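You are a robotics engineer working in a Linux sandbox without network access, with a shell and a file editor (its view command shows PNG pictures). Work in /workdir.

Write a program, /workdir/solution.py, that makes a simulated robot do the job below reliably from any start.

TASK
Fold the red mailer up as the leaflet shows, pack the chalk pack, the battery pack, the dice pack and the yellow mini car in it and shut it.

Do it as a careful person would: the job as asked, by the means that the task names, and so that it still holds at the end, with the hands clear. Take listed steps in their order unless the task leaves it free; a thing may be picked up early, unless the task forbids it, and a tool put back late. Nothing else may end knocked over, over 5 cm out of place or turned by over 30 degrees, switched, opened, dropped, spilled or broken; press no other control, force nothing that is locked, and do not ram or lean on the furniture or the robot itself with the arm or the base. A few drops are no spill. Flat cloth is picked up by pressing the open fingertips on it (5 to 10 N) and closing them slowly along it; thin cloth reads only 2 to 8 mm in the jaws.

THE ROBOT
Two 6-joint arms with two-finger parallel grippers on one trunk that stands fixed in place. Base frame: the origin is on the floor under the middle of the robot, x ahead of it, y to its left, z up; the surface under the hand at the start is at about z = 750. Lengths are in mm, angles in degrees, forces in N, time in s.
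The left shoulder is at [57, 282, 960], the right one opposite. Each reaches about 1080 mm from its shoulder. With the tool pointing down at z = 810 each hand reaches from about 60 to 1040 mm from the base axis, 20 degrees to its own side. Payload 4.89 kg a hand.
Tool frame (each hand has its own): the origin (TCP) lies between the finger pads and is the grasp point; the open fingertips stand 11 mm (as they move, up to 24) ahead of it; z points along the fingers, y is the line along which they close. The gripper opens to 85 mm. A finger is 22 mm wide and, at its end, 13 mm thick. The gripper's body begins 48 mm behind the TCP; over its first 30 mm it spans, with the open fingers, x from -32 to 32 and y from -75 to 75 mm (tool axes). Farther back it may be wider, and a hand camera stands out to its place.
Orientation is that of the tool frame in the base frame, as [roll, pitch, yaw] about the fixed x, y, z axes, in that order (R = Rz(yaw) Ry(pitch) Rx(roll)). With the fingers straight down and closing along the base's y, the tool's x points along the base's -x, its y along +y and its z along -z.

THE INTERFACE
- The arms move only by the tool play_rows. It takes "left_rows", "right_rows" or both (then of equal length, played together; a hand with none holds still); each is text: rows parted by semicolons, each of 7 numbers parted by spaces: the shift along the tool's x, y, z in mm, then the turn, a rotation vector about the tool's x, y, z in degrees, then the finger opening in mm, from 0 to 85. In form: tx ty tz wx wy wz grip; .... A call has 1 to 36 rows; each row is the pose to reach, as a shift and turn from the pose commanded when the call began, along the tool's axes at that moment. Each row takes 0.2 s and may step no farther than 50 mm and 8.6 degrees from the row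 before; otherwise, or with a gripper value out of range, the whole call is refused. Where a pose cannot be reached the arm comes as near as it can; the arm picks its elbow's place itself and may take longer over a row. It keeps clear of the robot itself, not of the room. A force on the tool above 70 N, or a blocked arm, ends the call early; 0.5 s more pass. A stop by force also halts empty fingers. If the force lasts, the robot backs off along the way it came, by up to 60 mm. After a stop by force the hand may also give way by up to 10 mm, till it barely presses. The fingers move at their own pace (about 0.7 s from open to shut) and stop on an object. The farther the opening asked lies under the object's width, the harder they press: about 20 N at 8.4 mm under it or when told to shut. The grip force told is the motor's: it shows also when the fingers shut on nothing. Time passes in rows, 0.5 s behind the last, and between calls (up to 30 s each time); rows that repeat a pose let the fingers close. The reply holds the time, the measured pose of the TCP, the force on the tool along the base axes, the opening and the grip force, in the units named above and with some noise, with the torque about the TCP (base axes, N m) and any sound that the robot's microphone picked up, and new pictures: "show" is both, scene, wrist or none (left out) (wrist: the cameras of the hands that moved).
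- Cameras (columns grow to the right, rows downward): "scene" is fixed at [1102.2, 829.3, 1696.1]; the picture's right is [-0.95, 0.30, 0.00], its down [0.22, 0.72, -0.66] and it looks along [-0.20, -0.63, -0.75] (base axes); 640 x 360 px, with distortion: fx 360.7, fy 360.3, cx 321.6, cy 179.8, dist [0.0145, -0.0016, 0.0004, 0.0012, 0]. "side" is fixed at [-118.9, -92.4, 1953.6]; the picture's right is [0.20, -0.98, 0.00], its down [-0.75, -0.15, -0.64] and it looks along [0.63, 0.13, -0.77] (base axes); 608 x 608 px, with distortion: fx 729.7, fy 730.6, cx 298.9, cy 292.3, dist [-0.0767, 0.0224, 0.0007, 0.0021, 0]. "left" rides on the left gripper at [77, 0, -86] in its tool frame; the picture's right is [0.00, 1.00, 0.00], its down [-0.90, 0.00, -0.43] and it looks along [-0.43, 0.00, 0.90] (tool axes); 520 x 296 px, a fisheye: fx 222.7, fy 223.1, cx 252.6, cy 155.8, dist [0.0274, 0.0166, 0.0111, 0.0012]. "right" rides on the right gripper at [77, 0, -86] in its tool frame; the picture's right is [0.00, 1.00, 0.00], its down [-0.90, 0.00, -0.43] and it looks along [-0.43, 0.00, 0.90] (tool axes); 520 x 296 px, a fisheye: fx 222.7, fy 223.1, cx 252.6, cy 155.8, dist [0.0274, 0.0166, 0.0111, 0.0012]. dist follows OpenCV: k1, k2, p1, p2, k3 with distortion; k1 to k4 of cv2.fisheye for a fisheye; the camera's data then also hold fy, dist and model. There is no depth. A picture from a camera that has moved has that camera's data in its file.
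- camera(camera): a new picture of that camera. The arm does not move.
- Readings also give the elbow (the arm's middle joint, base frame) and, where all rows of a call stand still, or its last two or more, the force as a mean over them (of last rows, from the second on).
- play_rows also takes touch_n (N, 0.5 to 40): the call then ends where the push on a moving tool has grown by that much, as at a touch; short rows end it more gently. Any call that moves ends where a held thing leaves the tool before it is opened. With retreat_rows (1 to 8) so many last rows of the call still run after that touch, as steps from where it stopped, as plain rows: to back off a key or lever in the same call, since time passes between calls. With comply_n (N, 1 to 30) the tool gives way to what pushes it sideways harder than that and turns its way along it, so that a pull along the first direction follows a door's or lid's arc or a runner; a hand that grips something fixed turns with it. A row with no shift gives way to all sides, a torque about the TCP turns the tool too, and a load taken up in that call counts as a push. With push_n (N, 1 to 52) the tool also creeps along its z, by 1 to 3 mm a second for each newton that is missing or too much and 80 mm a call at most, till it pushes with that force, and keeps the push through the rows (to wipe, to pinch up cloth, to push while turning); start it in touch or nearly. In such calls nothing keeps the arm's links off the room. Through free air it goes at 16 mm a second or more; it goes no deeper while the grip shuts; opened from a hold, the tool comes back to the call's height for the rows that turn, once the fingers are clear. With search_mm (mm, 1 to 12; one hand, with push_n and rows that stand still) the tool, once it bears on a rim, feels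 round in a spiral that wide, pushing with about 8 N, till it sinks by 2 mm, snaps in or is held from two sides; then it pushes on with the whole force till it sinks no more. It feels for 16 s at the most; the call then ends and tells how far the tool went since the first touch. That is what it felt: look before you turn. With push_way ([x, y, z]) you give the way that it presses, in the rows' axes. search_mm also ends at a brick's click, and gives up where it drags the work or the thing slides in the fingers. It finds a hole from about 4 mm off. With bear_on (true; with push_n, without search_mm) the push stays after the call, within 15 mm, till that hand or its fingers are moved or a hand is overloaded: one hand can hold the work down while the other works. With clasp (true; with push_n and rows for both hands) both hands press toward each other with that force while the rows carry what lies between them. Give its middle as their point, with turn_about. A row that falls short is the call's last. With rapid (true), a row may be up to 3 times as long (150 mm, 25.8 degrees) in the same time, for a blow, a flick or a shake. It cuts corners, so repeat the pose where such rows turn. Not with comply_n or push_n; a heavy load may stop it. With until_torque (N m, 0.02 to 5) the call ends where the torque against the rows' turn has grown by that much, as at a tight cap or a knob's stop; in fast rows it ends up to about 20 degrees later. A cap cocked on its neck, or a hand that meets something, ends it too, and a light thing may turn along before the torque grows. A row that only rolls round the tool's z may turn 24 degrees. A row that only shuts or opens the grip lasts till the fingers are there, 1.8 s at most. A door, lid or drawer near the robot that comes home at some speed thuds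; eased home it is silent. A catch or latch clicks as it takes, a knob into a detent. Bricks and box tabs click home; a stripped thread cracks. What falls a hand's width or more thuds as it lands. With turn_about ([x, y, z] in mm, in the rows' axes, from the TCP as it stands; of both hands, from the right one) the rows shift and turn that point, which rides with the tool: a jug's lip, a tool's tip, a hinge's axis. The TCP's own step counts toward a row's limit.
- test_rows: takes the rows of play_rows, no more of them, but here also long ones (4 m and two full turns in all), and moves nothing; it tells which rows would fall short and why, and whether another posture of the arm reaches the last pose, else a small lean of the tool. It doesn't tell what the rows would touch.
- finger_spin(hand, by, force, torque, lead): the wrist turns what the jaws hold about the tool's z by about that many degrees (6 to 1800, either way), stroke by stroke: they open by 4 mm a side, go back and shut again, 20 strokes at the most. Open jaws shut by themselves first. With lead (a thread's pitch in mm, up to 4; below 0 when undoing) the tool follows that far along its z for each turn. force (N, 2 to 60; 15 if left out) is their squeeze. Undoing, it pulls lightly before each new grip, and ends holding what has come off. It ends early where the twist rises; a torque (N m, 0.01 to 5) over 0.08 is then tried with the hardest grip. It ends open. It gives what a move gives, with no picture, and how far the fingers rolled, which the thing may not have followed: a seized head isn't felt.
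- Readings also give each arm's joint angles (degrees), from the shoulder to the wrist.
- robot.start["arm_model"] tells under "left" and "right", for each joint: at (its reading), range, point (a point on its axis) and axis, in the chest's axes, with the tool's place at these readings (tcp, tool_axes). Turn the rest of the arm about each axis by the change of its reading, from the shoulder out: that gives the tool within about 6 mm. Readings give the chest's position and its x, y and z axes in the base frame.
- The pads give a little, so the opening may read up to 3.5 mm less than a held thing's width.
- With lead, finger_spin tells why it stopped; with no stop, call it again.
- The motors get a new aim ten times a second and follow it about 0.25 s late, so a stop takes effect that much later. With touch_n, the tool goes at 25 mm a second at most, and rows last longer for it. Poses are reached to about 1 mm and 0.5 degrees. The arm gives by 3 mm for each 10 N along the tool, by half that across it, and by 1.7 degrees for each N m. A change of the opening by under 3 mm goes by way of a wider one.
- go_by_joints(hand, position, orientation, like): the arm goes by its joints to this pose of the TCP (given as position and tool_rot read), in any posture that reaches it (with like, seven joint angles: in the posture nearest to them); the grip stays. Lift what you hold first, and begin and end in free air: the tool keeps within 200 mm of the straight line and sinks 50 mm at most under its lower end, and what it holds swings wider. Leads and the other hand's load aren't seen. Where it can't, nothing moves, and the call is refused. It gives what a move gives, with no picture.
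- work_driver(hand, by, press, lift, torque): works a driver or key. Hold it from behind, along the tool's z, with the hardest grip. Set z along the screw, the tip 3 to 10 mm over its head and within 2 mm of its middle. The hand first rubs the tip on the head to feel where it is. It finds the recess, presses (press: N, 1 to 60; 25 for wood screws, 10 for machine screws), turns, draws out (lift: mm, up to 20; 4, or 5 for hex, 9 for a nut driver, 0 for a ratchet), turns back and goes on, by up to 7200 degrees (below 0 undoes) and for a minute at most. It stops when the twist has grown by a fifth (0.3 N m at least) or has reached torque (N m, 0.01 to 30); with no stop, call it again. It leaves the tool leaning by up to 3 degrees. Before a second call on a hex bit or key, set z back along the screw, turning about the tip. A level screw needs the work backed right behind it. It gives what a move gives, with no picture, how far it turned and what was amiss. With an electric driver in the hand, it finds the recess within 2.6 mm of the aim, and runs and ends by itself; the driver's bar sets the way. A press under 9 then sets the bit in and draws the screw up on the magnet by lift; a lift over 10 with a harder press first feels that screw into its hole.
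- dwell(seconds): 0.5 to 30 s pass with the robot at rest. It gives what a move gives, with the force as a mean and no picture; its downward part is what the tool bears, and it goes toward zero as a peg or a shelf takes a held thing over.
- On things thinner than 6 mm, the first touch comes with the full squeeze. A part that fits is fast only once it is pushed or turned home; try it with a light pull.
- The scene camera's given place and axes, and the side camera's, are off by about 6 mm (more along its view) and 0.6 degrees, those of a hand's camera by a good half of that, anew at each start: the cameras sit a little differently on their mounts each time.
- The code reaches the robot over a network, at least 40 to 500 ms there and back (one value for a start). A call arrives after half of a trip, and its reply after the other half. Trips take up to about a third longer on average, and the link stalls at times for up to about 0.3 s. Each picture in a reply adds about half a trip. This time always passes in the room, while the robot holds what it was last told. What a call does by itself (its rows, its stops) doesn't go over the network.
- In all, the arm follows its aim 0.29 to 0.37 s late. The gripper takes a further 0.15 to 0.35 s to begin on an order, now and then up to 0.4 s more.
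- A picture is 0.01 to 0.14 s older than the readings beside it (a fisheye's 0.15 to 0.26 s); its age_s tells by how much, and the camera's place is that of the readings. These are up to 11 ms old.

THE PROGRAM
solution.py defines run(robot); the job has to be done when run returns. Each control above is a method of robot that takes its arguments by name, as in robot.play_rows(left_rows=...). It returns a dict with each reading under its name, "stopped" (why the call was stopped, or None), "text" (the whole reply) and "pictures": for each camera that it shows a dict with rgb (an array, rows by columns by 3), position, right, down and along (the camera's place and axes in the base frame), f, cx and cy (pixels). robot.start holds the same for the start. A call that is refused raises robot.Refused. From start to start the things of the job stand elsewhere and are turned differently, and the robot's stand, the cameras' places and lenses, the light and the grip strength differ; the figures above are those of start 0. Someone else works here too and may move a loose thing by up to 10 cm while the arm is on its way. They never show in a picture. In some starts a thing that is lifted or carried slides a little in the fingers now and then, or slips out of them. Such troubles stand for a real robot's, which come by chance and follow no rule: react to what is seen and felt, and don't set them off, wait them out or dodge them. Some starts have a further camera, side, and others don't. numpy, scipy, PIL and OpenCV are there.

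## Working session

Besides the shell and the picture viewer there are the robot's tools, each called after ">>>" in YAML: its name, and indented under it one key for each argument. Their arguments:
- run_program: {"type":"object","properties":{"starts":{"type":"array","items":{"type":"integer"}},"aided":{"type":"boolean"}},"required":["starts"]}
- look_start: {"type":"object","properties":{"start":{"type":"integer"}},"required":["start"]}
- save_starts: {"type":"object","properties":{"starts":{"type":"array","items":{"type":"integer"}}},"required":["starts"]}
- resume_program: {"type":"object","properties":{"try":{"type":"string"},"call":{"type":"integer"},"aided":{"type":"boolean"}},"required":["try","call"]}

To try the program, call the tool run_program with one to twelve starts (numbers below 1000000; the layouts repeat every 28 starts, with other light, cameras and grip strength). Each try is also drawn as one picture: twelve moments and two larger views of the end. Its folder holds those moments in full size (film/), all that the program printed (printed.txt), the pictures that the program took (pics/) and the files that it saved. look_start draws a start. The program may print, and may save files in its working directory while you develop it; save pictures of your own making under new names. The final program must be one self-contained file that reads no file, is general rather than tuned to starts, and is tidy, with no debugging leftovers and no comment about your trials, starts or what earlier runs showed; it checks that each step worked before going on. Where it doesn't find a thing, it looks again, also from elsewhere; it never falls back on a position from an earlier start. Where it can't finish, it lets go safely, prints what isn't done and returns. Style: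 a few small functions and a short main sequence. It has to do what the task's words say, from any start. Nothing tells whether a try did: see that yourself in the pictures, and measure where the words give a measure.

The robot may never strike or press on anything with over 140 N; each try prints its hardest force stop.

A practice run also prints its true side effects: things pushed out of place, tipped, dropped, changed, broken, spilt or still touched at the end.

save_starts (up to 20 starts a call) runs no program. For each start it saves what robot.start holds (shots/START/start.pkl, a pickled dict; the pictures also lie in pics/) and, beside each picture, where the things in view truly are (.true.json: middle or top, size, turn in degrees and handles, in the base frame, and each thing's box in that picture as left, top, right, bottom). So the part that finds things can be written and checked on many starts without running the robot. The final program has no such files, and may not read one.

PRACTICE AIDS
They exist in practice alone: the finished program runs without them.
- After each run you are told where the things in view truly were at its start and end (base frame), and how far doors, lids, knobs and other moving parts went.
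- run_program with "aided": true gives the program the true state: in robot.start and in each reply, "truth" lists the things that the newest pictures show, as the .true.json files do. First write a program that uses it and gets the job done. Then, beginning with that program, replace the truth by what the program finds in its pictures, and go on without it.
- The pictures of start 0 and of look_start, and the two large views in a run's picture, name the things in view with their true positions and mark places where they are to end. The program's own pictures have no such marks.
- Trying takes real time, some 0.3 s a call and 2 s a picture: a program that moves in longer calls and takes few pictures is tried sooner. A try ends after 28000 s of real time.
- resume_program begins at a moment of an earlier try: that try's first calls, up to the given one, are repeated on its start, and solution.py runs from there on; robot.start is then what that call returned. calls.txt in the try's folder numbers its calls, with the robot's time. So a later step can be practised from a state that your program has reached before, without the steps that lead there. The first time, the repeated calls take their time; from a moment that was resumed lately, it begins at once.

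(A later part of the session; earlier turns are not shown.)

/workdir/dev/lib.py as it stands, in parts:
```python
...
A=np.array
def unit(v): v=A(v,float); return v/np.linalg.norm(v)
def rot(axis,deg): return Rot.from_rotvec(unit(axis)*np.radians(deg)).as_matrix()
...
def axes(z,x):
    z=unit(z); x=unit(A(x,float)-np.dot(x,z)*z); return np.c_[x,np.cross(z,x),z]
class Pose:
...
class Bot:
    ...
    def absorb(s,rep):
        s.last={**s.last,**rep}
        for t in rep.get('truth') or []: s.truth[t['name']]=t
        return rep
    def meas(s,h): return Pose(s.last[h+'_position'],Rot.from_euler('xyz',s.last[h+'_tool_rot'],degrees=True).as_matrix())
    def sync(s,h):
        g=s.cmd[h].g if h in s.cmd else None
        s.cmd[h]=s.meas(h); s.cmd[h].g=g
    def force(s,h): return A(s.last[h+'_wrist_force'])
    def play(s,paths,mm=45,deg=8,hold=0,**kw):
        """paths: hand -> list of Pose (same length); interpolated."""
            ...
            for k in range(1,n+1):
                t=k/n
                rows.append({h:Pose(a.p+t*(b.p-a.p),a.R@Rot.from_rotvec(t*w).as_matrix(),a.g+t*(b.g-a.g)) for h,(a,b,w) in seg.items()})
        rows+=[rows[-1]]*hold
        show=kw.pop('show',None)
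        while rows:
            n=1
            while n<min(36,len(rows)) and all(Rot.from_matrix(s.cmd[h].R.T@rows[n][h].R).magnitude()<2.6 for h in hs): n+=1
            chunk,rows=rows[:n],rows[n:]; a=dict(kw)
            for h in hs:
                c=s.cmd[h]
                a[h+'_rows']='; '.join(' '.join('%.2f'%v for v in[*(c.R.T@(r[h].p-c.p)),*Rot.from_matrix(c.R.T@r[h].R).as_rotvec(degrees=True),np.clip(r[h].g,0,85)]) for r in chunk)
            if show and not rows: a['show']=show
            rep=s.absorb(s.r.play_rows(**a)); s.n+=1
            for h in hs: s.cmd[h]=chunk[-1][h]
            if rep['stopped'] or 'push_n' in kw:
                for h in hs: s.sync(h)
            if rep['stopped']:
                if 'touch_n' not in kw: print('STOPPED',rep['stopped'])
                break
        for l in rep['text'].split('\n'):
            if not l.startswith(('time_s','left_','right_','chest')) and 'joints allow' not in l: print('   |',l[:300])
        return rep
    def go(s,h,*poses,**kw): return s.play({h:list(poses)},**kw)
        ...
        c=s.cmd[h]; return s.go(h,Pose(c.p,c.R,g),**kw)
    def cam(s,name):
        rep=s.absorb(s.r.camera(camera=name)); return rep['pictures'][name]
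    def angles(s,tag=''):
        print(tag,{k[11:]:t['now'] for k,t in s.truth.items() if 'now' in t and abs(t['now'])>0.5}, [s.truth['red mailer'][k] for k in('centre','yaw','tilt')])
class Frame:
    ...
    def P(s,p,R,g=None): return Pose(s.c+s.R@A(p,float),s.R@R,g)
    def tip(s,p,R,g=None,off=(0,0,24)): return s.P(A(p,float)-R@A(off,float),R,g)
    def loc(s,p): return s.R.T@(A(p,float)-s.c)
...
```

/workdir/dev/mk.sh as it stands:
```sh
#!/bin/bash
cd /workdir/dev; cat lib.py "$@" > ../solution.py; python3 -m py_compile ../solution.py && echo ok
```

```bash
cd /workdir/dev; python3 - <<'E'
s=open('lib.py').read()
s=s.replace("and 'joints allow' not in l: print","and 'joints allow' not in l and 'changed by as much' not in l: print")
s=s.replace("""    def cam(s,name):""","""    def fine(s,h,P,n=2,**kw):
        s.go(h,P,**kw)
        for i in range(n):
            if np.linalg.norm(s.meas(h).p-P.p)<0.4: break
            s.sync(h); s.go(h,P,hold=1)
    def cam(s,name):""")
open('lib.py','w').write(s)
E
cat > e2.py <<'E'
def run(robot):
    b=Bot(robot); F=Frame([673,151,750],-114)
    H=rot(Y,25)@axes(-Z,X)
    V=axes(-Z,-Y)
    def st(tag,h='left'):
        m=b.meas(h); c=b.cmd[h]; print(tag,'tip',F.loc(m.p+m.R@[0,0,24]),'err',F.R.T@(m.p-c.p),F.R.T@Rot.from_matrix(m.R@c.R.T).as_rotvec(degrees=True),'F',F.R.T@b.force(h),'t',b.last['time_s'])
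    b.play({'right':[F.tip([75,20,150],H,0),F.tip([75,20,12],H,0)],'left':[F.tip([-150,-100,150],V,0),F.tip([-200,-70,20],V,0)]})
    st('r','right'); st('l')
    b.absorb(robot.dwell(seconds=1)); st('r','right'); st('l')
    for d in([0,0,1],[0,0,2],[0,0,4],[0,0,3],[0,0,0],[1,0,0],[2,0,0],[0,0,0],[0,20,0],[0,0,0]):
        b.go('left',F.tip(A([-200,-70,20])+d,V,0)); st(d)
    b.go('right',b.cmd['right'],hold=5,push_n=15,bear_on=True); st('r','right')
    b.go('left',F.tip([-60,-135,20],V,0),F.tip([-60,-135,5],V,0)); st('l')
    b.go('left',b.cmd['left'],hold=5,push_n=2); st('l table'); st('r','right')
    z0=F.loc(b.meas('left').p)[2]-24
    b.go('left',F.tip([-60,-127,z0],V,0),mm=2,hold=2); st('l')
    b.go('left',F.tip([-60,-125,z0+0.3],V,0),mm=2,hold=2); st('l')
    b.go('left',F.tip([-60,-123,z0+0.3],V,0),mm=2,hold=2); st('l edge')
    def ang(tag):
        b.cam('scene'); b.angles(tag)
    r=56.0
    for a in(10,20,45):
        b.go('left',F.tip([-60,-56.6-r*np.cos(np.radians(a))-11,z0+0.3+r*np.sin(np.radians(a))],V,0),mm=3,hold=2); st(a); ang(a)
    for a in(60,90,105,120,135):
        y=-56.6-58.5*np.cos(np.radians(a))-1.5 if a<=90 else -56.6+38.5*np.tan(np.radians(a-90))-1.5/np.cos(np.radians(a-90))
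        b.go('left',F.tip([-60,y-11,40],V,0),mm=8,hold=5); st(a); ang(a)
        b.go('left',F.tip([-60,-130,40],V,0),mm=15,hold=3); ang('  rest')
    robot.dwell(seconds=20); ang('later')
E
./mk.sh e2.py
```

```text
ok
```

>>> run_program:
  starts: [17]
  aided: true

```text
start 17: the program ran to its end; ended at 82 s after 46 calls; force stops 0; side effects: mailer is still touched; picture: runs/005_start17/film.png
truly, at the start (base frame, mm): red mailer middle [673.0, 151.0, 751.0], turned -114.0 degrees; chalk pack middle [555.0, -198.0, 767.0], turned -158.0 degrees; red mailer inside top [676.0, 149.0, 753.0], turned -114.0 degrees; battery pack middle [585.0, -261.0, 767.0], turned -151.0 degrees; dice pack middle [616.0, -325.0, 768.0], turned -145.0 degrees; yellow mini car middle [525.0, -135.0, 769.0], turned -160.0 degrees; red mailer front wall middle [594.0, 186.0, 751.0], turned to 0.0 degrees (shut 90.0, open 0.0); red mailer right front ear middle [544.0, 72.0, 751.0], turned to -0.0 degrees (shut 90.0, open 0.0); red mailer right outer wall middle [618.0, 30.0, 751.0], turned to -0.0 degrees (shut 90.0, open 0.0); red mailer right wall top middle [605.0, 0.0, 751.0], turned to 0.0 degrees (shut 90.0, open 0.0); red mailer right inner wall middle [592.0, -30.0, 751.0], turned to 0.0 degrees (shut 90.0, open 0.0); red mailer left front ear middle [646.0, 300.0, 751.0], turned to -0.0 degrees (shut 90.0, open 0.0); goods board middle [570.0, -230.0, 754.0], turned -154.0 degrees; red mailer right back ear middle [699.0, 3.0, 751.0], turned to 0.0 degrees (shut 90.0, open 0.0); red mailer back wall middle [751.0, 116.0, 751.0], turned to -0.0 degrees (shut 90.0, open 0.0); red mailer left outer wall middle [727.0, 272.0, 751.0], turned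 to -0.0 degrees (shut 90.0, open 0.0)
truly, at the end (base frame, mm): red mailer middle [677.0, 153.0, 751.0], turned -115.0 degrees; chalk pack middle [555.0, -198.0, 767.0], turned -158.0 degrees; red mailer inside top [680.0, 152.0, 753.0], turned -115.0 degrees; battery pack middle [585.0, -261.0, 767.0], turned -151.0 degrees; dice pack middle [616.0, -325.0, 768.0], turned -145.0 degrees; yellow mini car middle [525.0, -135.0, 769.0], turned -160.0 degrees; red mailer right outer wall middle [620.0, 33.0, 752.0], turned to 0.0 degrees (shut 90.0, open 0.0); red mailer right back ear middle [701.0, 4.0, 752.0], turned to 0.0 degrees (shut 90.0, open 0.0); red mailer right wall top middle [607.0, 3.0, 752.0], turned to -0.0 degrees (shut 90.0, open 0.0); red mailer front wall middle [599.0, 190.0, 752.0], turned to 1.2 degrees (shut 90.0, open 0.0); red mailer left front ear middle [653.0, 302.0, 752.0], turned to 0.0 degrees (shut 90.0, open 0.0); red mailer back wall middle [755.0, 117.0, 751.0], turned to 0.0 degrees (shut 90.0, open 0.0); red mailer right front ear middle [547.0, 76.0, 752.0], turned to 0.0 degrees (shut 90.0, open 0.0); red mailer right inner wall middle [593.0, -26.0, 752.0], turned to -0.0 degrees (shut 90.0, open 0.0); red mailer right lid wing middle [784.0, -22.0, 752.0], turned to 0.0 degrees (shut 90.0, open 0.0); red mailer left outer wall middle [733.0, 274.0, 752.0], turned to 0.0 degrees (shut 90.0, open 0.0)
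truly, parts that move: red mailer front wall turns from 90 (shut) to 0 (open) degrees: 0 at the start, 0 to 1.2 on the way, 1.2 at the end; red mailer right front ear turns from 90 (shut) to 0 (open) degrees: -0 at the start, -0 to -0 on the way, 0 at the end; red mailer right outer wall turns from 90 (shut) to 0 (open) degrees: -0 at the start, -0 to -0 on the way, 0 at the end; red mailer right wall top turns from 90 (shut) to 0 (open) degrees: 0 at the start, 0 to 0 on the way, -0 at the end; red mailer right inner wall turns from 90 (shut) to 0 (open) degrees: 0 at the start, 0 to 0 on the way, -0 at the end; red mailer left front ear turns from 90 (shut) to 0 (open) degrees: -0 at the start, -0 to -0 on the way, 0 at the end; red mailer right back ear turns from 90 (shut) to 0 (open) degrees: 0 at the start, 0 to 0 on the way, 0 at the end; red mailer back wall turns from 90 (shut) to 0 (open) degrees: -0 at the start, -0 to -0 on the way, 0 at the end
.2 -0.4] t 11.4
[0, 0, 0] tip [-200.   -70.3   19.5] err [ 0.  -0.3 -0.5] [-0.   0.1  0.1] F [-0.1  0.6  0.1] t 12.2
[0, 20, 0] tip [-199.3  -49.4   20.8] err [0.8 0.6 0.8] [-0.1  0.1  0.1] F [ 0.4 -0.4  0.7] t 13.1
[0, 0, 0] tip [-199.8  -69.2   20.3] err [0.2 0.7 0.3] [0.1 0.1 0. ] F [ 0.5 -0.8  0.5] t 14.0
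r tip [70.5 22.1  7.1] err [0. 0. 0.] [0. 0. 0.] F [ 4.9 -0.6 14.7] t 15.9
l tip [ -59.7 -133.5    6. ] err [0.3 1.5 1. ] [-0.   0.1  0.1] F [0.5 0.4 0.5] t 17.5
l table tip [ -59.6 -133.9    1.3] err [0. 0. 0.] [0. 0. 0.] F [ 0.2  0.2 -0.7] t 19.4
r tip [70.4 22.1  7.1] err [-0.1  0.1  0. ] [0. 0. 0.] F [ 4.6  0.1 14.5] t 19.4
l tip [ -60.4 -127.3    1.1] err [-0.4 -0.3 -0.2] [-0.   0.1  0.1] F [ 0.2 -1.4  0. ] t 21.3
l tip [ -60.7 -125.6    1.1] err [-0.6 -0.6 -0.5] [-0.   0.1  0.1] F [ 0.1 -0.4  0.7] t 22.7
l edge tip [ -61.1 -124.     1.5] err [-1.1 -1.  -0.1] [-0.2  0.2  0.1] F [-1.2 -2.8  0. ] t 24.2
10 tip [ -60.4 -122.4   10.2] err [-0.3  0.3 -1.1] [-0.   0.1  0.1] F [ 0.1  0.  -0.2] t 26.1
10 {'front wall': 1.2} [[676.0, 153.0, 751.0], -115.0, 0]
20 tip [ -60.4 -120.1   21. ] err [-0.4  0.1  0.2] [-0.   0.1  0.1] F [-0.4 -0.3  0.5] t 28.1
20 {'front wall': 1.2} [[676.0, 153.0, 751.0], -115.0, 0]
45 tip [ -60.8 -107.2   40.9] err [-0.8  0.  -0.3] [-0.   0.1  0.1] F [0.2 0.3 0.5] t 31.1
45 {'front wall': 1.2} [[676.0, 153.0, 751.0], -115.0, 0]
60 tip [-60.7 -99.   40.4] err [-0.7 -0.7  0.4] [-0.   0.1  0.1] F [-0.9 -0.1  0.2] t 33.3
60 {'front wall': 1.2} [[676.0, 153.0, 751.0], -115.0, 0]
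  rest {'front wall': 1.2} [[676.0, 153.0, 751.0], -115.0, 0]
90 tip [-59.8 -69.3  40. ] err [ 0.2 -0.2  0. ] [-0.   0.1  0.1] F [ 0.9 -0.1  0.3] t 38.7
90 {'front wall': 1.2} [[676.0, 153.0, 751.0], -115.0, 0]
  rest {'front wall': 1.2} [[676.0, 153.0, 751.0], -115.0, 0]
105 tip [-61.5 -59.3  39.6] err [-1.5 -0.5 -0.4] [-0.   0.1  0.1] F [ 0.3  0.1 -0.8] t 44.7
105 {'front wall': 1.2} [[676.0, 153.0, 751.0], -115.0, 0]
  rest {'front wall': 1.2} [[676.0, 153.0, 751.0], -115.0, 0]
120 tip [-60.7 -47.2  39.9] err [-0.7 -0.  -0.1] [-0.   0.1  0.1] F [-0.2  0.  -0.6] t 51.1
120 {'front wall': 1.2} [[677.0, 153.0, 751.0], -115.0, 0]
  rest {'front wall': 1.2} [[677.0, 153.0, 751.0], -115.0, 0]
135 tip [-60.9 -30.9  39.9] err [-0.9  0.3 -0.1] [-0.   0.1  0.1] F [ 0.1 -0.7  0.8] t 58.1
135 {'front wall': 1.2} [[677.0, 153.0, 751.0], -115.0, 0]
  rest {'front wall': 1.2} [[677.0, 153.0, 751.0], -115.0, 0]
later {'front wall': 1.2} [[677.0, 153.0, 751.0], -115.0, 0]
```

```bash
cd /workdir; head -16 runs/005_start17/printed.txt; ls runs/005_start17/film
```

```text
r tip [74.7 21.1 12.1] err [-0.3  1.   0. ] [ 0.1  0.1 -0. ] F [0.5 0.3 0.9] t 3.7
l tip [-200.   -71.1   22. ] err [ 0.  -1.1  2. ] [-0.1 -0.  -0. ] F [ 0.  -0.5  0.6] t 3.7
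r tip [74.6 21.5 11.8] err [-0.4  1.4 -0.2] [ 0.1  0.  -0. ] F [ 0.3 -0.1  0.8] t 5.3
l tip [-200.   -71.1   21.8] err [ 0.  -1.1  1.8] [-0.   0.1  0.1] F [-0.4  0.2 -0.9] t 5.3
[0, 0, 1] tip [-200.1  -70.    21.8] err [-0.  -0.   0.8] [-0.   0.1  0.1] F [-0.3  0.7 -0.1] t 6.2
[0, 0, 2] tip [-200.   -70.1   22.8] err [ 0.  -0.1  0.8] [-0.   0.1  0.1] F [-0.2  0.1  0.5] t 7.0
[0, 0, 4] tip [-200.3  -70.    24.9] err [-0.2  0.   0.9] [-0.   0.1  0.1] F [ 0.5 -0.4  0.6] t 7.9
[0, 0, 3] tip [-200.2  -70.    23.8] err [-0.1 -0.   0.8] [-0.   0.1  0.1] F [ 0.6 -0.3 -0.4] t 8.8
[0, 0, 0] tip [-200.2  -70.2   20.5] err [-0.2 -0.2  0.5] [-0.   0.1  0.1] F [ 0.5  0.1 -0.5] t 9.7
[1, 0, 0] tip [-198.8  -70.    20.5] err [0.3 0.  0.5] [-0.   0.1  0.1] F [1.  0.7 0.6] t 10.5
[2, 0, 0] tip [-197.9  -69.7   19.3] err [ 0.1  0.3 -0.7] [-0.   0.1  0.1] F [ 0.3 -0.2 -0.4] t 11.4
[0, 0, 0] tip [-200.   -70.3   19.5] err [ 0.  -0.3 -0.5] [-0.   0.1  0.1] F [-0.1  0.6  0.1] t 12.2
[0, 20, 0] tip [-199.3  -49.4   20.8] err [0.8 0.6 0.8] [-0.1  0.1  0.1] F [ 0.4 -0.4  0.7] t 13.1
[0, 0, 0] tip [-199.8  -69.2   20.3] err [0.2 0.7 0.3] [0.1 0.1 0. ] F [ 0.5 -0.8  0.5] t 14.0
r tip [70.5 22.1  7.1] err [0. 0. 0.] [0. 0. 0.] F [ 4.9 -0.6 14.7] t 15.9
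l tip [ -59.7 -133.5    6. ] err [0.3 1.5 1. ] [-0.   0.1  0.1] F [0.5 0.4 0.5] t 17.5
00_0s.png
01_11s.png
02_21s.png
03_26s.png
04_31s.png
05_35s.png
06_41s.png
07_47s.png
08_54s.png
09_58s.png
10_82s.png
11_82s.png
```

```bash
cd /workdir/dev; python3 - <<'E'
s=open('lib.py').read()
s=s.replace("""chunk,rows=rows[:n],rows[n:]; a=dict(kw)""","""chunk,rows=rows[:n],rows[n:]; a=dict(kw)
            if 'way' in a: a['push_way']=[float(v) for v in s.cmd[hs[0]].R.T@unit(a.pop('way'))]""")
s+='''
def st(b,F,tag,h='left',off=(0,0,24)):
    m=b.meas(h); print(tag,h[0],'tip',F.loc(m.p+m.R@off),'F',F.R.T@b.force(h),'g',b.last[h+'_opening'],'t',b.last['time_s'])
def ang(b,tag,*cams):
    for c in cams or ['scene']: b.cam(c)
    b.angles(tag)
'''
open('lib.py','w').write(s)
E
cat > e2.py <<'E'
def run(robot):
    b=Bot(robot); F=Frame([673,151,750],-114)
    H=rot(Y,25)@axes(-Z,X)
    V=axes(-Z,-Y)
    b.play({'right':[F.tip([75,20,150],H,0),F.tip([75,20,11],H,0)],'left':[F.tip([-150,-100,150],V,0),F.tip([-60,-132,4],V,0)]})
    b.go('right',b.cmd['right'],hold=5,push_n=20,bear_on=True,way=-Z); st(b,F,'hold','right')
    b.go('left',b.cmd['left'],hold=8,push_n=3); st(b,F,'table')
    z0=F.loc(b.meas('left').p)[2]-24
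    b.go('left',F.tip([-60,-124,z0],V,0),mm=2,push_n=2); st(b,F,'slid')
    b.go('left',b.cmd['left'],hold=4,push_n=10,way=F.R@Y); st(b,F,'edge')
    for dz in(3,5,8,10):
        c=b.cmd['left']
        b.go('left',Pose(c.p+[0,0,dz],c.R),mm=1,push_n=10,way=F.R@Y); st(b,F,dz); ang(b,dz)
        if b.truth['red mailer front wall']['now']<2: return
    for a in(60,90,105,120,135):
        y=-56.6-58.5*np.cos(np.radians(a))-1.5 if a<=90 else -56.6+38.5*np.tan(np.radians(a-90))-1.5/np.cos(np.radians(a-90))
        b.go('left',F.tip([-60,y-11,40],V,0),mm=8,hold=5); st(b,F,a); ang(b,a)
        b.go('left',F.tip([-60,-130,40],V,0),mm=15,hold=3); ang(b,'  rest')
    robot.dwell(seconds=20); ang(b,'later')
E
./mk.sh e2.py
```

```text
ok
```

>>> run_program:
  starts: [17]
  aided: true

```text
start 17: the program ran to its end; ended at 13 s after 7 calls; force stops 0; side effects: mailer is still touched; mailer front is still touched; picture: runs/006_start17/film.png
truly, at the start (base frame, mm): red mailer middle [673.0, 151.0, 751.0], turned -114.0 degrees; chalk pack middle [555.0, -198.0, 767.0], turned -158.0 degrees; red mailer inside top [676.0, 149.0, 753.0], turned -114.0 degrees; battery pack middle [585.0, -261.0, 767.0], turned -151.0 degrees; dice pack middle [616.0, -325.0, 768.0], turned -145.0 degrees; yellow mini car middle [525.0, -135.0, 769.0], turned -160.0 degrees; red mailer front wall middle [594.0, 186.0, 751.0], turned to 0.0 degrees (shut 90.0, open 0.0); red mailer right front ear middle [544.0, 72.0, 751.0], turned to -0.0 degrees (shut 90.0, open 0.0); red mailer right outer wall middle [618.0, 30.0, 751.0], turned to -0.0 degrees (shut 90.0, open 0.0); red mailer right wall top middle [605.0, 0.0, 751.0], turned to 0.0 degrees (shut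 90.0, open 0.0); red mailer right inner wall middle [592.0, -30.0, 751.0], turned to 0.0 degrees (shut 90.0, open 0.0); red mailer left front ear middle [646.0, 300.0, 751.0], turned to -0.0 degrees (shut 90.0, open 0.0); goods board middle [570.0, -230.0, 754.0], turned -154.0 degrees; red mailer right back ear middle [699.0, 3.0, 751.0], turned to 0.0 degrees (shut 90.0, open 0.0); red mailer back wall middle [751.0, 116.0, 751.0], turned to -0.0 degrees (shut 90.0, open 0.0); red mailer left outer wall middle [727.0, 272.0, 751.0], turned to -0.0 degrees (shut 90.0, open 0.0)
truly, at the end (base frame, mm): red mailer middle [677.0, 151.0, 751.0], turned -116.0 degrees; chalk pack middle [555.0, -198.0, 767.0], turned -158.0 degrees; red mailer inside top [680.0, 149.0, 753.0], turned -116.0 degrees; battery pack middle [585.0, -261.0, 767.0], turned -151.0 degrees; dice pack middle [616.0, -325.0, 768.0], turned -145.0 degrees; yellow mini car middle [525.0, -135.0, 769.0], turned -160.0 degrees; red mailer right outer wall middle [619.0, 31.0, 751.0], turned to 0.0 degrees (shut 90.0, open 0.0); red mailer front wall middle [600.0, 188.0, 752.0], turned to 0.9 degrees (shut 90.0, open 0.0); red mailer right back ear middle [699.0, 1.0, 751.0], turned to 0.0 degrees (shut 90.0, open 0.0); red mailer left front ear middle [655.0, 300.0, 752.0], turned to 0.0 degrees (shut 90.0, open 0.0); red mailer right wall top middle [605.0, 1.0, 752.0], turned to -0.0 degrees (shut 90.0, open 0.0); red mailer back wall middle [754.0, 113.0, 751.0], turned to 0.0 degrees (shut 90.0, open 0.0); red mailer right front ear middle [546.0, 75.0, 752.0], turned to 0.0 degrees (shut 90.0, open 0.0); red mailer right inner wall middle [590.0, -28.0, 752.0], turned to -0.0 degrees (shut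 90.0, open 0.0); red mailer left outer wall middle [735.0, 270.0, 752.0], turned to 0.0 degrees (shut 90.0, open 0.0); red mailer right lid wing middle [781.0, -26.0, 752.0], turned to 0.0 degrees (shut 90.0, open 0.0)
truly, parts that move: red mailer front wall turns from 90 (shut) to 0 (open) degrees: 0 at the start, 0 to 0.9 on the way, 0.9 at the end; red mailer right front ear turns from 90 (shut) to 0 (open) degrees: -0 at the start, -0 to -0 on the way, 0 at the end; red mailer right outer wall turns from 90 (shut) to 0 (open) degrees: -0 at the start, -0 to -0 on the way, 0 at the end; red mailer right wall top turns from 90 (shut) to 0 (open) degrees: 0 at the start, 0 to 0 on the way, -0 at the end; red mailer right inner wall turns from 90 (shut) to 0 (open) degrees: 0 at the start, 0 to 0 on the way, -0 at the end; red mailer left front ear turns from 90 (shut) to 0 (open) degrees: -0 at the start, -0 to -0 on the way, 0 at the end; red mailer right back ear turns from 90 (shut) to 0 (open) degrees: 0 at the start, 0 to 0 on the way, 0 at the end; red mailer back wall turns from 90 (shut) to 0 (open) degrees: -0 at the start, -0 to -0 on the way, 0 at the end
hold r tip [74.5 20.8  7. ] F [ 3.7 -2.9 19.3] g 0.0 t 5.6
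table l tip [ -60.1 -133.1   -0.1] F [ 0.4 -0.5  4.5] g 0.0 t 8.1
slid l tip [ -60.2 -125.3    0.1] F [-1.3 -5.8  3.1] g 0.0 t 9.8
edge l tip [ -60.9 -123.     0. ] F [-3.  -6.   2.9] g 0.0 t 11.4
3 l tip [ -61.  -120.9    0.9] F [-3.1 -5.1 -0.7] g 0.0 t 12.7
3 {'front wall': 0.9} [[677.0, 151.0, 751.0], -116.0, 0]
```

```bash
cd /workdir/dev; python3 - <<'E'
s=open('e2.py').read()
s=s.replace("H=rot(Y,25)@axes(-Z,X)","H=rot(X,-20)@axes(-Z,Y)")
s=s.replace("[F.tip([75,20,150],H,0),F.tip([75,20,11],H,0)]","[F.tip([40,35,150],H,85,(0,0,11)),F.tip([40,35,10],H,85,(0,0,11))]")
s=s.replace("[-60,","[0,").replace("push_n=20","push_n=30").replace("'hold','right'","'hold','right',(0,0,11)").replace("b.cmd['right'],hold=5","b.cmd['right'],hold=7")
open('e2.py','w').write(s)
E
./mk.sh e2.py
```

```text
ok
```

>>> run_program:
  starts: [17]
  aided: true

```text
start 17: the program ran to its end; ended at 17 s after 8 calls; force stops 0; side effects: mailer is still touched; mailer front is still touched; picture: runs/007_start17/film.png
truly, at the start (base frame, mm): red mailer middle [673.0, 151.0, 751.0], turned -114.0 degrees; chalk pack middle [555.0, -198.0, 767.0], turned -158.0 degrees; red mailer inside top [676.0, 149.0, 753.0], turned -114.0 degrees; battery pack middle [585.0, -261.0, 767.0], turned -151.0 degrees; dice pack middle [616.0, -325.0, 768.0], turned -145.0 degrees; yellow mini car middle [525.0, -135.0, 769.0], turned -160.0 degrees; red mailer front wall middle [594.0, 186.0, 751.0], turned to 0.0 degrees (shut 90.0, open 0.0); red mailer right front ear middle [544.0, 72.0, 751.0], turned to -0.0 degrees (shut 90.0, open 0.0); red mailer right outer wall middle [618.0, 30.0, 751.0], turned to -0.0 degrees (shut 90.0, open 0.0); red mailer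 right wall top middle [605.0, 0.0, 751.0], turned to 0.0 degrees (shut 90.0, open 0.0); red mailer right inner wall middle [592.0, -30.0, 751.0], turned to 0.0 degrees (shut 90.0, open 0.0); red mailer left front ear middle [646.0, 300.0, 751.0], turned to -0.0 degrees (shut 90.0, open 0.0); goods board middle [570.0, -230.0, 754.0], turned -154.0 degrees; red mailer right back ear middle [699.0, 3.0, 751.0], turned to 0.0 degrees (shut 90.0, open 0.0); red mailer back wall middle [751.0, 116.0, 751.0], turned to -0.0 degrees (shut 90.0, open 0.0); red mailer left outer wall middle [727.0, 272.0, 751.0], turned to -0.0 degrees (shut 90.0, open 0.0)
truly, at the end (base frame, mm): red mailer middle [675.0, 151.0, 751.0], turned -114.0 degrees; chalk pack middle [555.0, -198.0, 767.0], turned -158.0 degrees; red mailer inside top [678.0, 150.0, 753.0], turned -114.0 degrees; battery pack middle [585.0, -261.0, 767.0], turned -151.0 degrees; dice pack middle [616.0, -325.0, 768.0], turned -145.0 degrees; yellow mini car middle [525.0, -135.0, 769.0], turned -160.0 degrees; red mailer front wall middle [597.0, 187.0, 752.0], turned to 1.3 degrees (shut 90.0, open 0.0); red mailer back wall middle [753.0, 116.0, 751.0], turned to 0.1 degrees (shut 90.0, open 0.0); red mailer right back ear middle [700.0, 2.0, 752.0], turned to 0.0 degrees (shut 90.0, open 0.0); red mailer right outer wall middle [620.0, 30.0, 752.0], turned to 0.0 degrees (shut 90.0, open 0.0); red mailer right front ear middle [546.0, 73.0, 752.0], turned to 0.0 degrees (shut 90.0, open 0.0); red mailer right wall top middle [606.0, 0.0, 752.0], turned to -0.0 degrees (shut 90.0, open 0.0); red mailer left front ear middle [649.0, 300.0, 752.0], turned to -0.0 degrees (shut 90.0, open 0.0); red mailer lid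 middle [830.0, 81.0, 752.0], turned to -0.0 degrees (shut 90.0, open 0.0); red mailer right lid wing middle [784.0, -23.0, 752.0], turned to 0.0 degrees (shut 90.0, open 0.0); red mailer right inner wall middle [593.0, -29.0, 752.0], turned to -0.0 degrees (shut 90.0, open 0.0)
truly, parts that move: red mailer front wall turns from 90 (shut) to 0 (open) degrees: 0 at the start, 0 to 1.3 on the way, 1.3 at the end; red mailer right front ear turns from 90 (shut) to 0 (open) degrees: -0 at the start, -0 to -0 on the way, 0 at the end; red mailer right outer wall turns from 90 (shut) to 0 (open) degrees: -0 at the start, -0 to -0 on the way, 0 at the end; red mailer right wall top turns from 90 (shut) to 0 (open) degrees: 0 at the start, 0 to 0 on the way, -0 at the end; red mailer right inner wall turns from 90 (shut) to 0 (open) degrees: 0 at the start, 0 to 0 on the way, -0 at the end; red mailer left front ear turns from 90 (shut) to 0 (open) degrees: -0 at the start, -0 to -0 on the way, -0 at the end; red mailer right back ear turns from 90 (shut) to 0 (open) degrees: 0 at the start, 0 to 0 on the way, 0 at the end; red mailer back wall turns from 90 (shut) to 0 (open) degrees: -0 at the start, -0 to 0.1 on the way, 0.1 at the end
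hold r tip [39.2 35.   5.7] F [ 7.8 -7.2 30.3] g 85.4 t 9.4
table l tip [   0.2 -132.9   -0.1] F [-0.7 -0.3  3. ] g 0.0 t 11.9
slid l tip [   0.5 -126.4   -0.1] F [ 0.3 -6.1  2.9] g 0.0 t 13.6
edge l tip [   0.1 -125.1   -0.1] F [-0.7 -7.8  3.7] g 0.0 t 15.2
3 l tip [  -0.4 -124.6    1.3] F [-2.8 -8.7 -1.1] g 0.0 t 16.5
3 {'front wall': 1.3} [[675.0, 151.0, 751.0], -114.0, 0]
```

```bash
cd /workdir/dev; cat ../runs/007_start17/calls.txt; cat > e3.py <<'E'
def run(robot):
    b=Bot(robot); F=Frame([675,151,750],-114)
    V=axes(-Z,-Y); b.cmd['left'].g=0
    for dz in(5,8,10,10):
        c=b.cmd['left']
        b.go('left',Pose(c.p+[0,0,dz],c.R),mm=1.5,push_n=6,way=F.R@Y); st(b,F,dz); ang(b,dz)
    b.go('left',F.tip([0,-135,35],V,0),mm=15,hold=3); ang(b,'  rest')
    b.go('left',F.tip([0,-135,5],V,0),F.tip([0,-115,5],V,0),F.tip([0,-100,25],V,0),mm=8)
    for a in(60,90,105,120,135):
        y=-56.6-58.5*np.cos(np.radians(a))-1.5 if a<=90 else -56.6+38.5*np.tan(np.radians(a-90))-1.5/np.cos(np.radians(a-90))
        b.go('left',F.tip([0,y-11,40],V,0),mm=8,hold=5); st(b,F,a); ang(b,a)
        b.go('left',F.tip([0,-130,40],V,0),mm=15,hold=3); ang(b,'  rest')
    robot.dwell(seconds=20); ang(b,'later')
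E
./mk.sh e3.py
```

```text
1 5.1 s play_rows
2 7.2 s play_rows
3 9.4 s play_rows
4 11.9 s play_rows
5 13.6 s play_rows
6 15.2 s play_rows
7 16.5 s play_rows
8 16.6 s camera
ok
```

>>> resume_program:
  try: "007_start17"
  call: 7
  aided: true

```text
start 17: the program ran to its end; ended at 81 s after 33 calls; force stops 0; side effects: mailer is still touched; picture: runs/008_start17/film.png
truly, at the start (base frame, mm): red mailer middle [673.0, 151.0, 751.0], turned -114.0 degrees; chalk pack middle [555.0, -198.0, 767.0], turned -158.0 degrees; red mailer inside top [676.0, 149.0, 753.0], turned -114.0 degrees; battery pack middle [585.0, -261.0, 767.0], turned -151.0 degrees; dice pack middle [616.0, -325.0, 768.0], turned -145.0 degrees; yellow mini car middle [525.0, -135.0, 769.0], turned -160.0 degrees; red mailer front wall middle [594.0, 186.0, 751.0], turned to 0.0 degrees (shut 90.0, open 0.0); red mailer right front ear middle [544.0, 72.0, 751.0], turned to -0.0 degrees (shut 90.0, open 0.0); red mailer right outer wall middle [618.0, 30.0, 751.0], turned to -0.0 degrees (shut 90.0, open 0.0); red mailer right wall top middle [605.0, 0.0, 751.0], turned to 0.0 degrees (shut 90.0, open 0.0); red mailer right inner wall middle [592.0, -30.0, 751.0], turned to 0.0 degrees (shut 90.0, open 0.0); red mailer left front ear middle [646.0, 300.0, 751.0], turned to -0.0 degrees (shut 90.0, open 0.0); goods board middle [570.0, -230.0, 754.0], turned -154.0 degrees; red mailer right back ear middle [699.0, 3.0, 751.0], turned to 0.0 degrees (shut 90.0, open 0.0); red mailer back wall middle [751.0, 116.0, 751.0], turned to -0.0 degrees (shut 90.0, open 0.0); red mailer left outer wall middle [727.0, 272.0, 751.0], turned to -0.0 degrees (shut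 90.0, open 0.0)
truly, at the end (base frame, mm): red mailer middle [675.0, 151.0, 751.0], turned -114.0 degrees; chalk pack middle [555.0, -198.0, 767.0], turned -158.0 degrees; red mailer inside top [678.0, 149.0, 753.0], turned -114.0 degrees; battery pack middle [585.0, -261.0, 767.0], turned -151.0 degrees; dice pack middle [616.0, -325.0, 768.0], turned -145.0 degrees; yellow mini car middle [525.0, -135.0, 769.0], turned -160.0 degrees; red mailer back wall middle [753.0, 116.0, 752.0], turned to 0.1 degrees (shut 90.0, open 0.0); red mailer front wall middle [597.0, 186.0, 752.0], turned to 0.2 degrees (shut 90.0, open 0.0); red mailer right back ear middle [701.0, 2.0, 752.0], turned to 0.1 degrees (shut 90.0, open 0.0); red mailer right outer wall middle [620.0, 30.0, 752.0], turned to 0.1 degrees (shut 90.0, open 0.0); red mailer right wall top middle [607.0, 0.0, 752.0], turned to -0.0 degrees (shut 90.0, open 0.0); red mailer lid middle [830.0, 81.0, 752.0], turned to -0.1 degrees (shut 90.0, open 0.0); red mailer right front ear middle [546.0, 72.0, 752.0], turned to -0.0 degrees (shut 90.0, open 0.0); red mailer left front ear middle [649.0, 300.0, 752.0], turned to -0.0 degrees (shut 90.0, open 0.0); red mailer right lid wing middle [784.0, -23.0, 752.0], turned to -0.0 degrees (shut 90.0, open 0.0); red mailer right inner wall middle [593.0, -30.0, 752.0], turned to -0.0 degrees (shut 90.0, open 0.0)
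truly, parts that move: red mailer front wall turns from 90 (shut) to 0 (open) degrees: 0 at the start, 0 to 5.4 on the way, 0.2 at the end; red mailer right front ear turns from 90 (shut) to 0 (open) degrees: -0 at the start, -0 to -0 on the way, -0 at the end; red mailer right outer wall turns from 90 (shut) to 0 (open) degrees: -0 at the start, -0 to 0.1 on the way, 0.1 at the end; red mailer right wall top turns from 90 (shut) to 0 (open) degrees: 0 at the start, 0 to 0 on the way, -0 at the end; red mailer right inner wall turns from 90 (shut) to 0 (open) degrees: 0 at the start, 0 to 0 on the way, -0 at the end; red mailer left front ear turns from 90 (shut) to 0 (open) degrees: -0 at the start, -0 to -0 on the way, -0 at the end; red mailer right back ear turns from 90 (shut) to 0 (open) degrees: 0 at the start, 0 to 0.1 on the way, 0.1 at the end; red mailer back wall turns from 90 (shut) to 0 (open) degrees: -0 at the start, -0 to 0.1 on the way, 0.1 at the end
5 l tip [   0.5 -125.9    5.7] F [-0.6 -3.6 -1.6] g 0.0 t 17.8
5 {'front wall': 5.4} [[674.0, 151.0, 752.0], -114.0, 0]
8 l tip [   0.7 -119.3   15.3] F [-0.3  0.3 -0.3] g 0.0 t 19.8
8 {} [[674.0, 151.0, 751.0], -114.0, 0]
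10 l tip [   0.4 -107.9   25.2] F [ 0.1 -0.1 -0.5] g 0.0 t 22.0
10 {} [[674.0, 151.0, 751.0], -114.0, 0]
10 l tip [  0.8 -96.7  35.5] F [ 0.7 -1.1  0.4] g 0.0 t 24.2
10 {} [[674.0, 151.0, 751.0], -114.0, 0]
  rest {} [[674.0, 151.0, 751.0], -114.0, 0]
60 l tip [  0.2 -98.4  38.9] F [-0.5  0.9  0.3] g 0.0 t 32.1
60 {} [[675.0, 151.0, 751.0], -114.0, 0]
  rest {} [[675.0, 151.0, 751.0], -114.0, 0]
90 l tip [  0.4 -68.1  39.9] F [ 0.6  0.9 -0.2] g 0.0 t 37.5
90 {} [[675.0, 151.0, 751.0], -114.0, 0]
  rest {} [[675.0, 151.0, 751.0], -114.0, 0]
105 l tip [  0.7 -58.1  38.2] F [-0.4  0.5 -0.6] g 0.0 t 43.5
105 {} [[675.0, 151.0, 751.0], -114.0, 0]
  rest {} [[675.0, 151.0, 751.0], -114.0, 0]
120 l tip [  0.2 -46.2  39.4] F [ 0.   0.  -0.4] g 0.0 t 50.0
120 {} [[675.0, 151.0, 751.0], -114.0, 0]
  rest {} [[675.0, 151.0, 751.0], -114.0, 0]
135 l tip [ -0.  -30.9  39.6] F [ 0.1 -0.3 -0.1] g 0.0 t 57.0
135 {} [[675.0, 151.0, 751.0], -114.0, 0]
  rest {} [[675.0, 151.0, 751.0], -114.0, 0]
later {} [[675.0, 151.0, 751.0], -114.0, 0]
```

```bash
cd /workdir/dev; cat > e3.py <<'E'
def run(robot):
    b=Bot(robot); F=Frame([675,151,750],-114)
    V=axes(-Z,-Y); b.cmd['left'].g=0
    b.go('left',b.cmd['left'],hold=4,push_n=18,way=F.R@Y); st(b,F,'edge')
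    y0=F.loc(b.meas('left').p)[1]+2.5
    arc=lambda a: F.tip([0,y0+58.5*(1-np.cos(np.radians(a))),58.5*np.sin(np.radians(a))],V,0)
    for aa in((3,6),(10,15),(20,25,30)):
        b.go('left',*[arc(a) for a in aa]); st(b,F,aa); ang(b,aa)
        if b.truth['red mailer front wall']['now']<2: return
    b.go('left',F.tip([0,-116,15],V,0),F.tip([0,-135,15],V,0),mm=8,hold=3); ang(b,'  rest')
    b.go('left',F.tip([0,-135,2],V,0),F.tip([0,-119,2],V,0),F.tip([0,-112,20],V,0),F.tip([0,-100,35],V,0),mm=8)
    for a in(60,90,105,120,135):
        y=-56.6-58.5*np.cos(np.radians(a))-1.5 if a<=90 else -56.6+38.5*np.tan(np.radians(a-90))-1.5/np.cos(np.radians(a-90))
        b.go('left',F.tip([0,y-11,40 if a>60 else 25],V,0),mm=8,hold=5); st(b,F,a); ang(b,a)
        b.go('left',F.tip([0,-130,25],V,0),mm=15,hold=3); ang(b,'  rest')
        if b.truth['red mailer front wall']['now']<2: return
    robot.dwell(seconds=20); ang(b,'later')
E
./mk.sh e3.py
```

```text
ok
```

>>> resume_program:
  try: "007_start17"
  call: 6
  aided: true

```text
start 17: the program ran to its end; ended at 19 s after 5 calls; force stops 0; side effects: mailer is still touched; picture: runs/009_start17/film.png
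truly, at the start (base frame, mm): red mailer middle [673.0, 151.0, 751.0], turned -114.0 degrees; chalk pack middle [555.0, -198.0, 767.0], turned -158.0 degrees; red mailer inside top [676.0, 149.0, 753.0], turned -114.0 degrees; battery pack middle [585.0, -261.0, 767.0], turned -151.0 degrees; dice pack middle [616.0, -325.0, 768.0], turned -145.0 degrees; yellow mini car middle [525.0, -135.0, 769.0], turned -160.0 degrees; red mailer front wall middle [594.0, 186.0, 751.0], turned to 0.0 degrees (shut 90.0, open 0.0); red mailer right front ear middle [544.0, 72.0, 751.0], turned to -0.0 degrees (shut 90.0, open 0.0); red mailer right outer wall middle [618.0, 30.0, 751.0], turned to -0.0 degrees (shut 90.0, open 0.0); red mailer right wall top middle [605.0, 0.0, 751.0], turned to 0.0 degrees (shut 90.0, open 0.0); red mailer right inner wall middle [592.0, -30.0, 751.0], turned to 0.0 degrees (shut 90.0, open 0.0); red mailer left front ear middle [646.0, 300.0, 751.0], turned to -0.0 degrees (shut 90.0, open 0.0); goods board middle [570.0, -230.0, 754.0], turned -154.0 degrees; red mailer right back ear middle [699.0, 3.0, 751.0], turned to 0.0 degrees (shut 90.0, open 0.0); red mailer back wall middle [751.0, 116.0, 751.0], turned to -0.0 degrees (shut 90.0, open 0.0); red mailer left outer wall middle [727.0, 272.0, 751.0], turned to -0.0 degrees (shut 90.0, open 0.0)
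truly, at the end (base frame, mm): red mailer middle [678.0, 149.0, 751.0], turned -115.0 degrees; chalk pack middle [555.0, -198.0, 767.0], turned -158.0 degrees; red mailer inside top [682.0, 148.0, 753.0], turned -115.0 degrees; battery pack middle [585.0, -261.0, 767.0], turned -151.0 degrees; dice pack middle [616.0, -325.0, 768.0], turned -145.0 degrees; yellow mini car middle [525.0, -135.0, 769.0], turned -160.0 degrees; red mailer front wall middle [600.0, 186.0, 752.0], turned to 0.2 degrees (shut 90.0, open 0.0); red mailer back wall middle [756.0, 113.0, 752.0], turned to 0.1 degrees (shut 90.0, open 0.0); red mailer right back ear middle [702.0, 1.0, 752.0], turned to 0.1 degrees (shut 90.0, open 0.0); red mailer right outer wall middle [622.0, 29.0, 752.0], turned to 0.0 degrees (shut 90.0, open 0.0); red mailer right front ear middle [549.0, 72.0, 752.0], turned to 0.0 degrees (shut 90.0, open 0.0); red mailer right wall top middle [608.0, -1.0, 752.0], turned to -0.0 degrees (shut 90.0, open 0.0); red mailer left front ear middle [654.0, 298.0, 752.0], turned to 0.0 degrees (shut 90.0, open 0.0); red mailer lid middle [833.0, 78.0, 752.0], turned to -0.0 degrees (shut 90.0, open 0.0); red mailer right lid wing middle [786.0, -26.0, 752.0], turned to 0.0 degrees (shut 90.0, open 0.0); red mailer right inner wall middle [595.0, -30.0, 752.0], turned to -0.0 degrees (shut 90.0, open 0.0)
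truly, parts that move: red mailer front wall turns from 90 (shut) to 0 (open) degrees: 0 at the start, 0 to 3.5 on the way, 0.2 at the end; red mailer right front ear turns from 90 (shut) to 0 (open) degrees: -0 at the start, -0 to -0 on the way, 0 at the end; red mailer right outer wall turns from 90 (shut) to 0 (open) degrees: -0 at the start, -0 to -0 on the way, 0 at the end; red mailer right wall top turns from 90 (shut) to 0 (open) degrees: 0 at the start, 0 to 0 on the way, -0 at the end; red mailer right inner wall turns from 90 (shut) to 0 (open) degrees: 0 at the start, 0 to 0 on the way, -0 at the end; red mailer left front ear turns from 90 (shut) to 0 (open) degrees: -0 at the start, -0 to -0 on the way, 0 at the end; red mailer right back ear turns from 90 (shut) to 0 (open) degrees: 0 at the start, 0 to 0.1 on the way, 0.1 at the end; red mailer back wall turns from 90 (shut) to 0 (open) degrees: -0 at the start, -0 to 0.1 on the way, 0.1 at the end
edge l tip [   0.4 -124.5    0. ] F [ -2.2 -15.1   5.4] g 0.1 t 16.7
(3, 6) l tip [  -0.5 -122.     3.6] F [ -2.7 -16.   -0.2] g 0.1 t 17.8
(3, 6) {'front wall': 3.5} [[678.0, 150.0, 751.0], -115.0, 0]
(10, 15) l tip [   1.1 -115.7   13.5] F [ 0.6 -0.3 -0.4] g 0.1 t 19.0
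(10, 15) {} [[678.0, 149.0, 751.0], -115.0, 0]
```

```bash
cd /workdir/dev; python3 - <<'E'
s=open('lib.py').read()
s=s.replace("""        s.cmd[h]=s.meas(h); s.cmd[h].g=g
""","""        m=s.meas(h); f=m.R.T@s.force(h)
        if np.linalg.norm(f)>2.5: m.p=m.p-m.R@(f*[.17,.17,.3])
        s.cmd[h]=m; s.cmd[h].g=g
""")
open('lib.py','w').write(s)
E
cat > e4.py <<'E'
def run(robot):
    b=Bot(robot); F=Frame([664.3,184.7,750],-135)
    H=rot(X,-20)@axes(-Z,Y)
    V=axes(-Z,-Y); T=rot(X,45)@V
    b.play({'right':[F.tip([40,35,150],H,85,(0,0,11)),F.tip([40,35,10],H,85,(0,0,11))],'left':[F.tip([-50,-150,150],T,0),F.tip([-40,-150,-20],T,0)]})
    b.go('right',b.cmd['right'],hold=7,push_n=30,bear_on=True,way=-Z); st(b,F,'hold','right',(0,0,11))
    o=(-11,0,24)
    arc=lambda a,r=45: F.tip([-40,-56.6-r*np.cos(np.radians(a))-1.5*np.sin(np.radians(a)),1.5+r*np.sin(np.radians(a))-1.5*np.cos(np.radians(a))],T,0,o)
    b.go('left',arc(-15))
    cur=-15
    for a in(5,10,20,30,45,60,90,105,120,135,150):
        b.go('left',*[arc(t) for t in np.linspace(cur,a,max(3,int((a-cur)/8)))],hold=6); st(b,F,a,off=o); ang(b,a)
        if a>=20:
            cur=max(a-75,-5)
            b.go('left',*[arc(t) for t in np.linspace(a,cur,8)],hold=3); ang(b,'  rest')
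        else: cur=a
    robot.dwell(seconds=25); ang(b,'later')
E
./mk.sh e4.py
```

```text
ok
```

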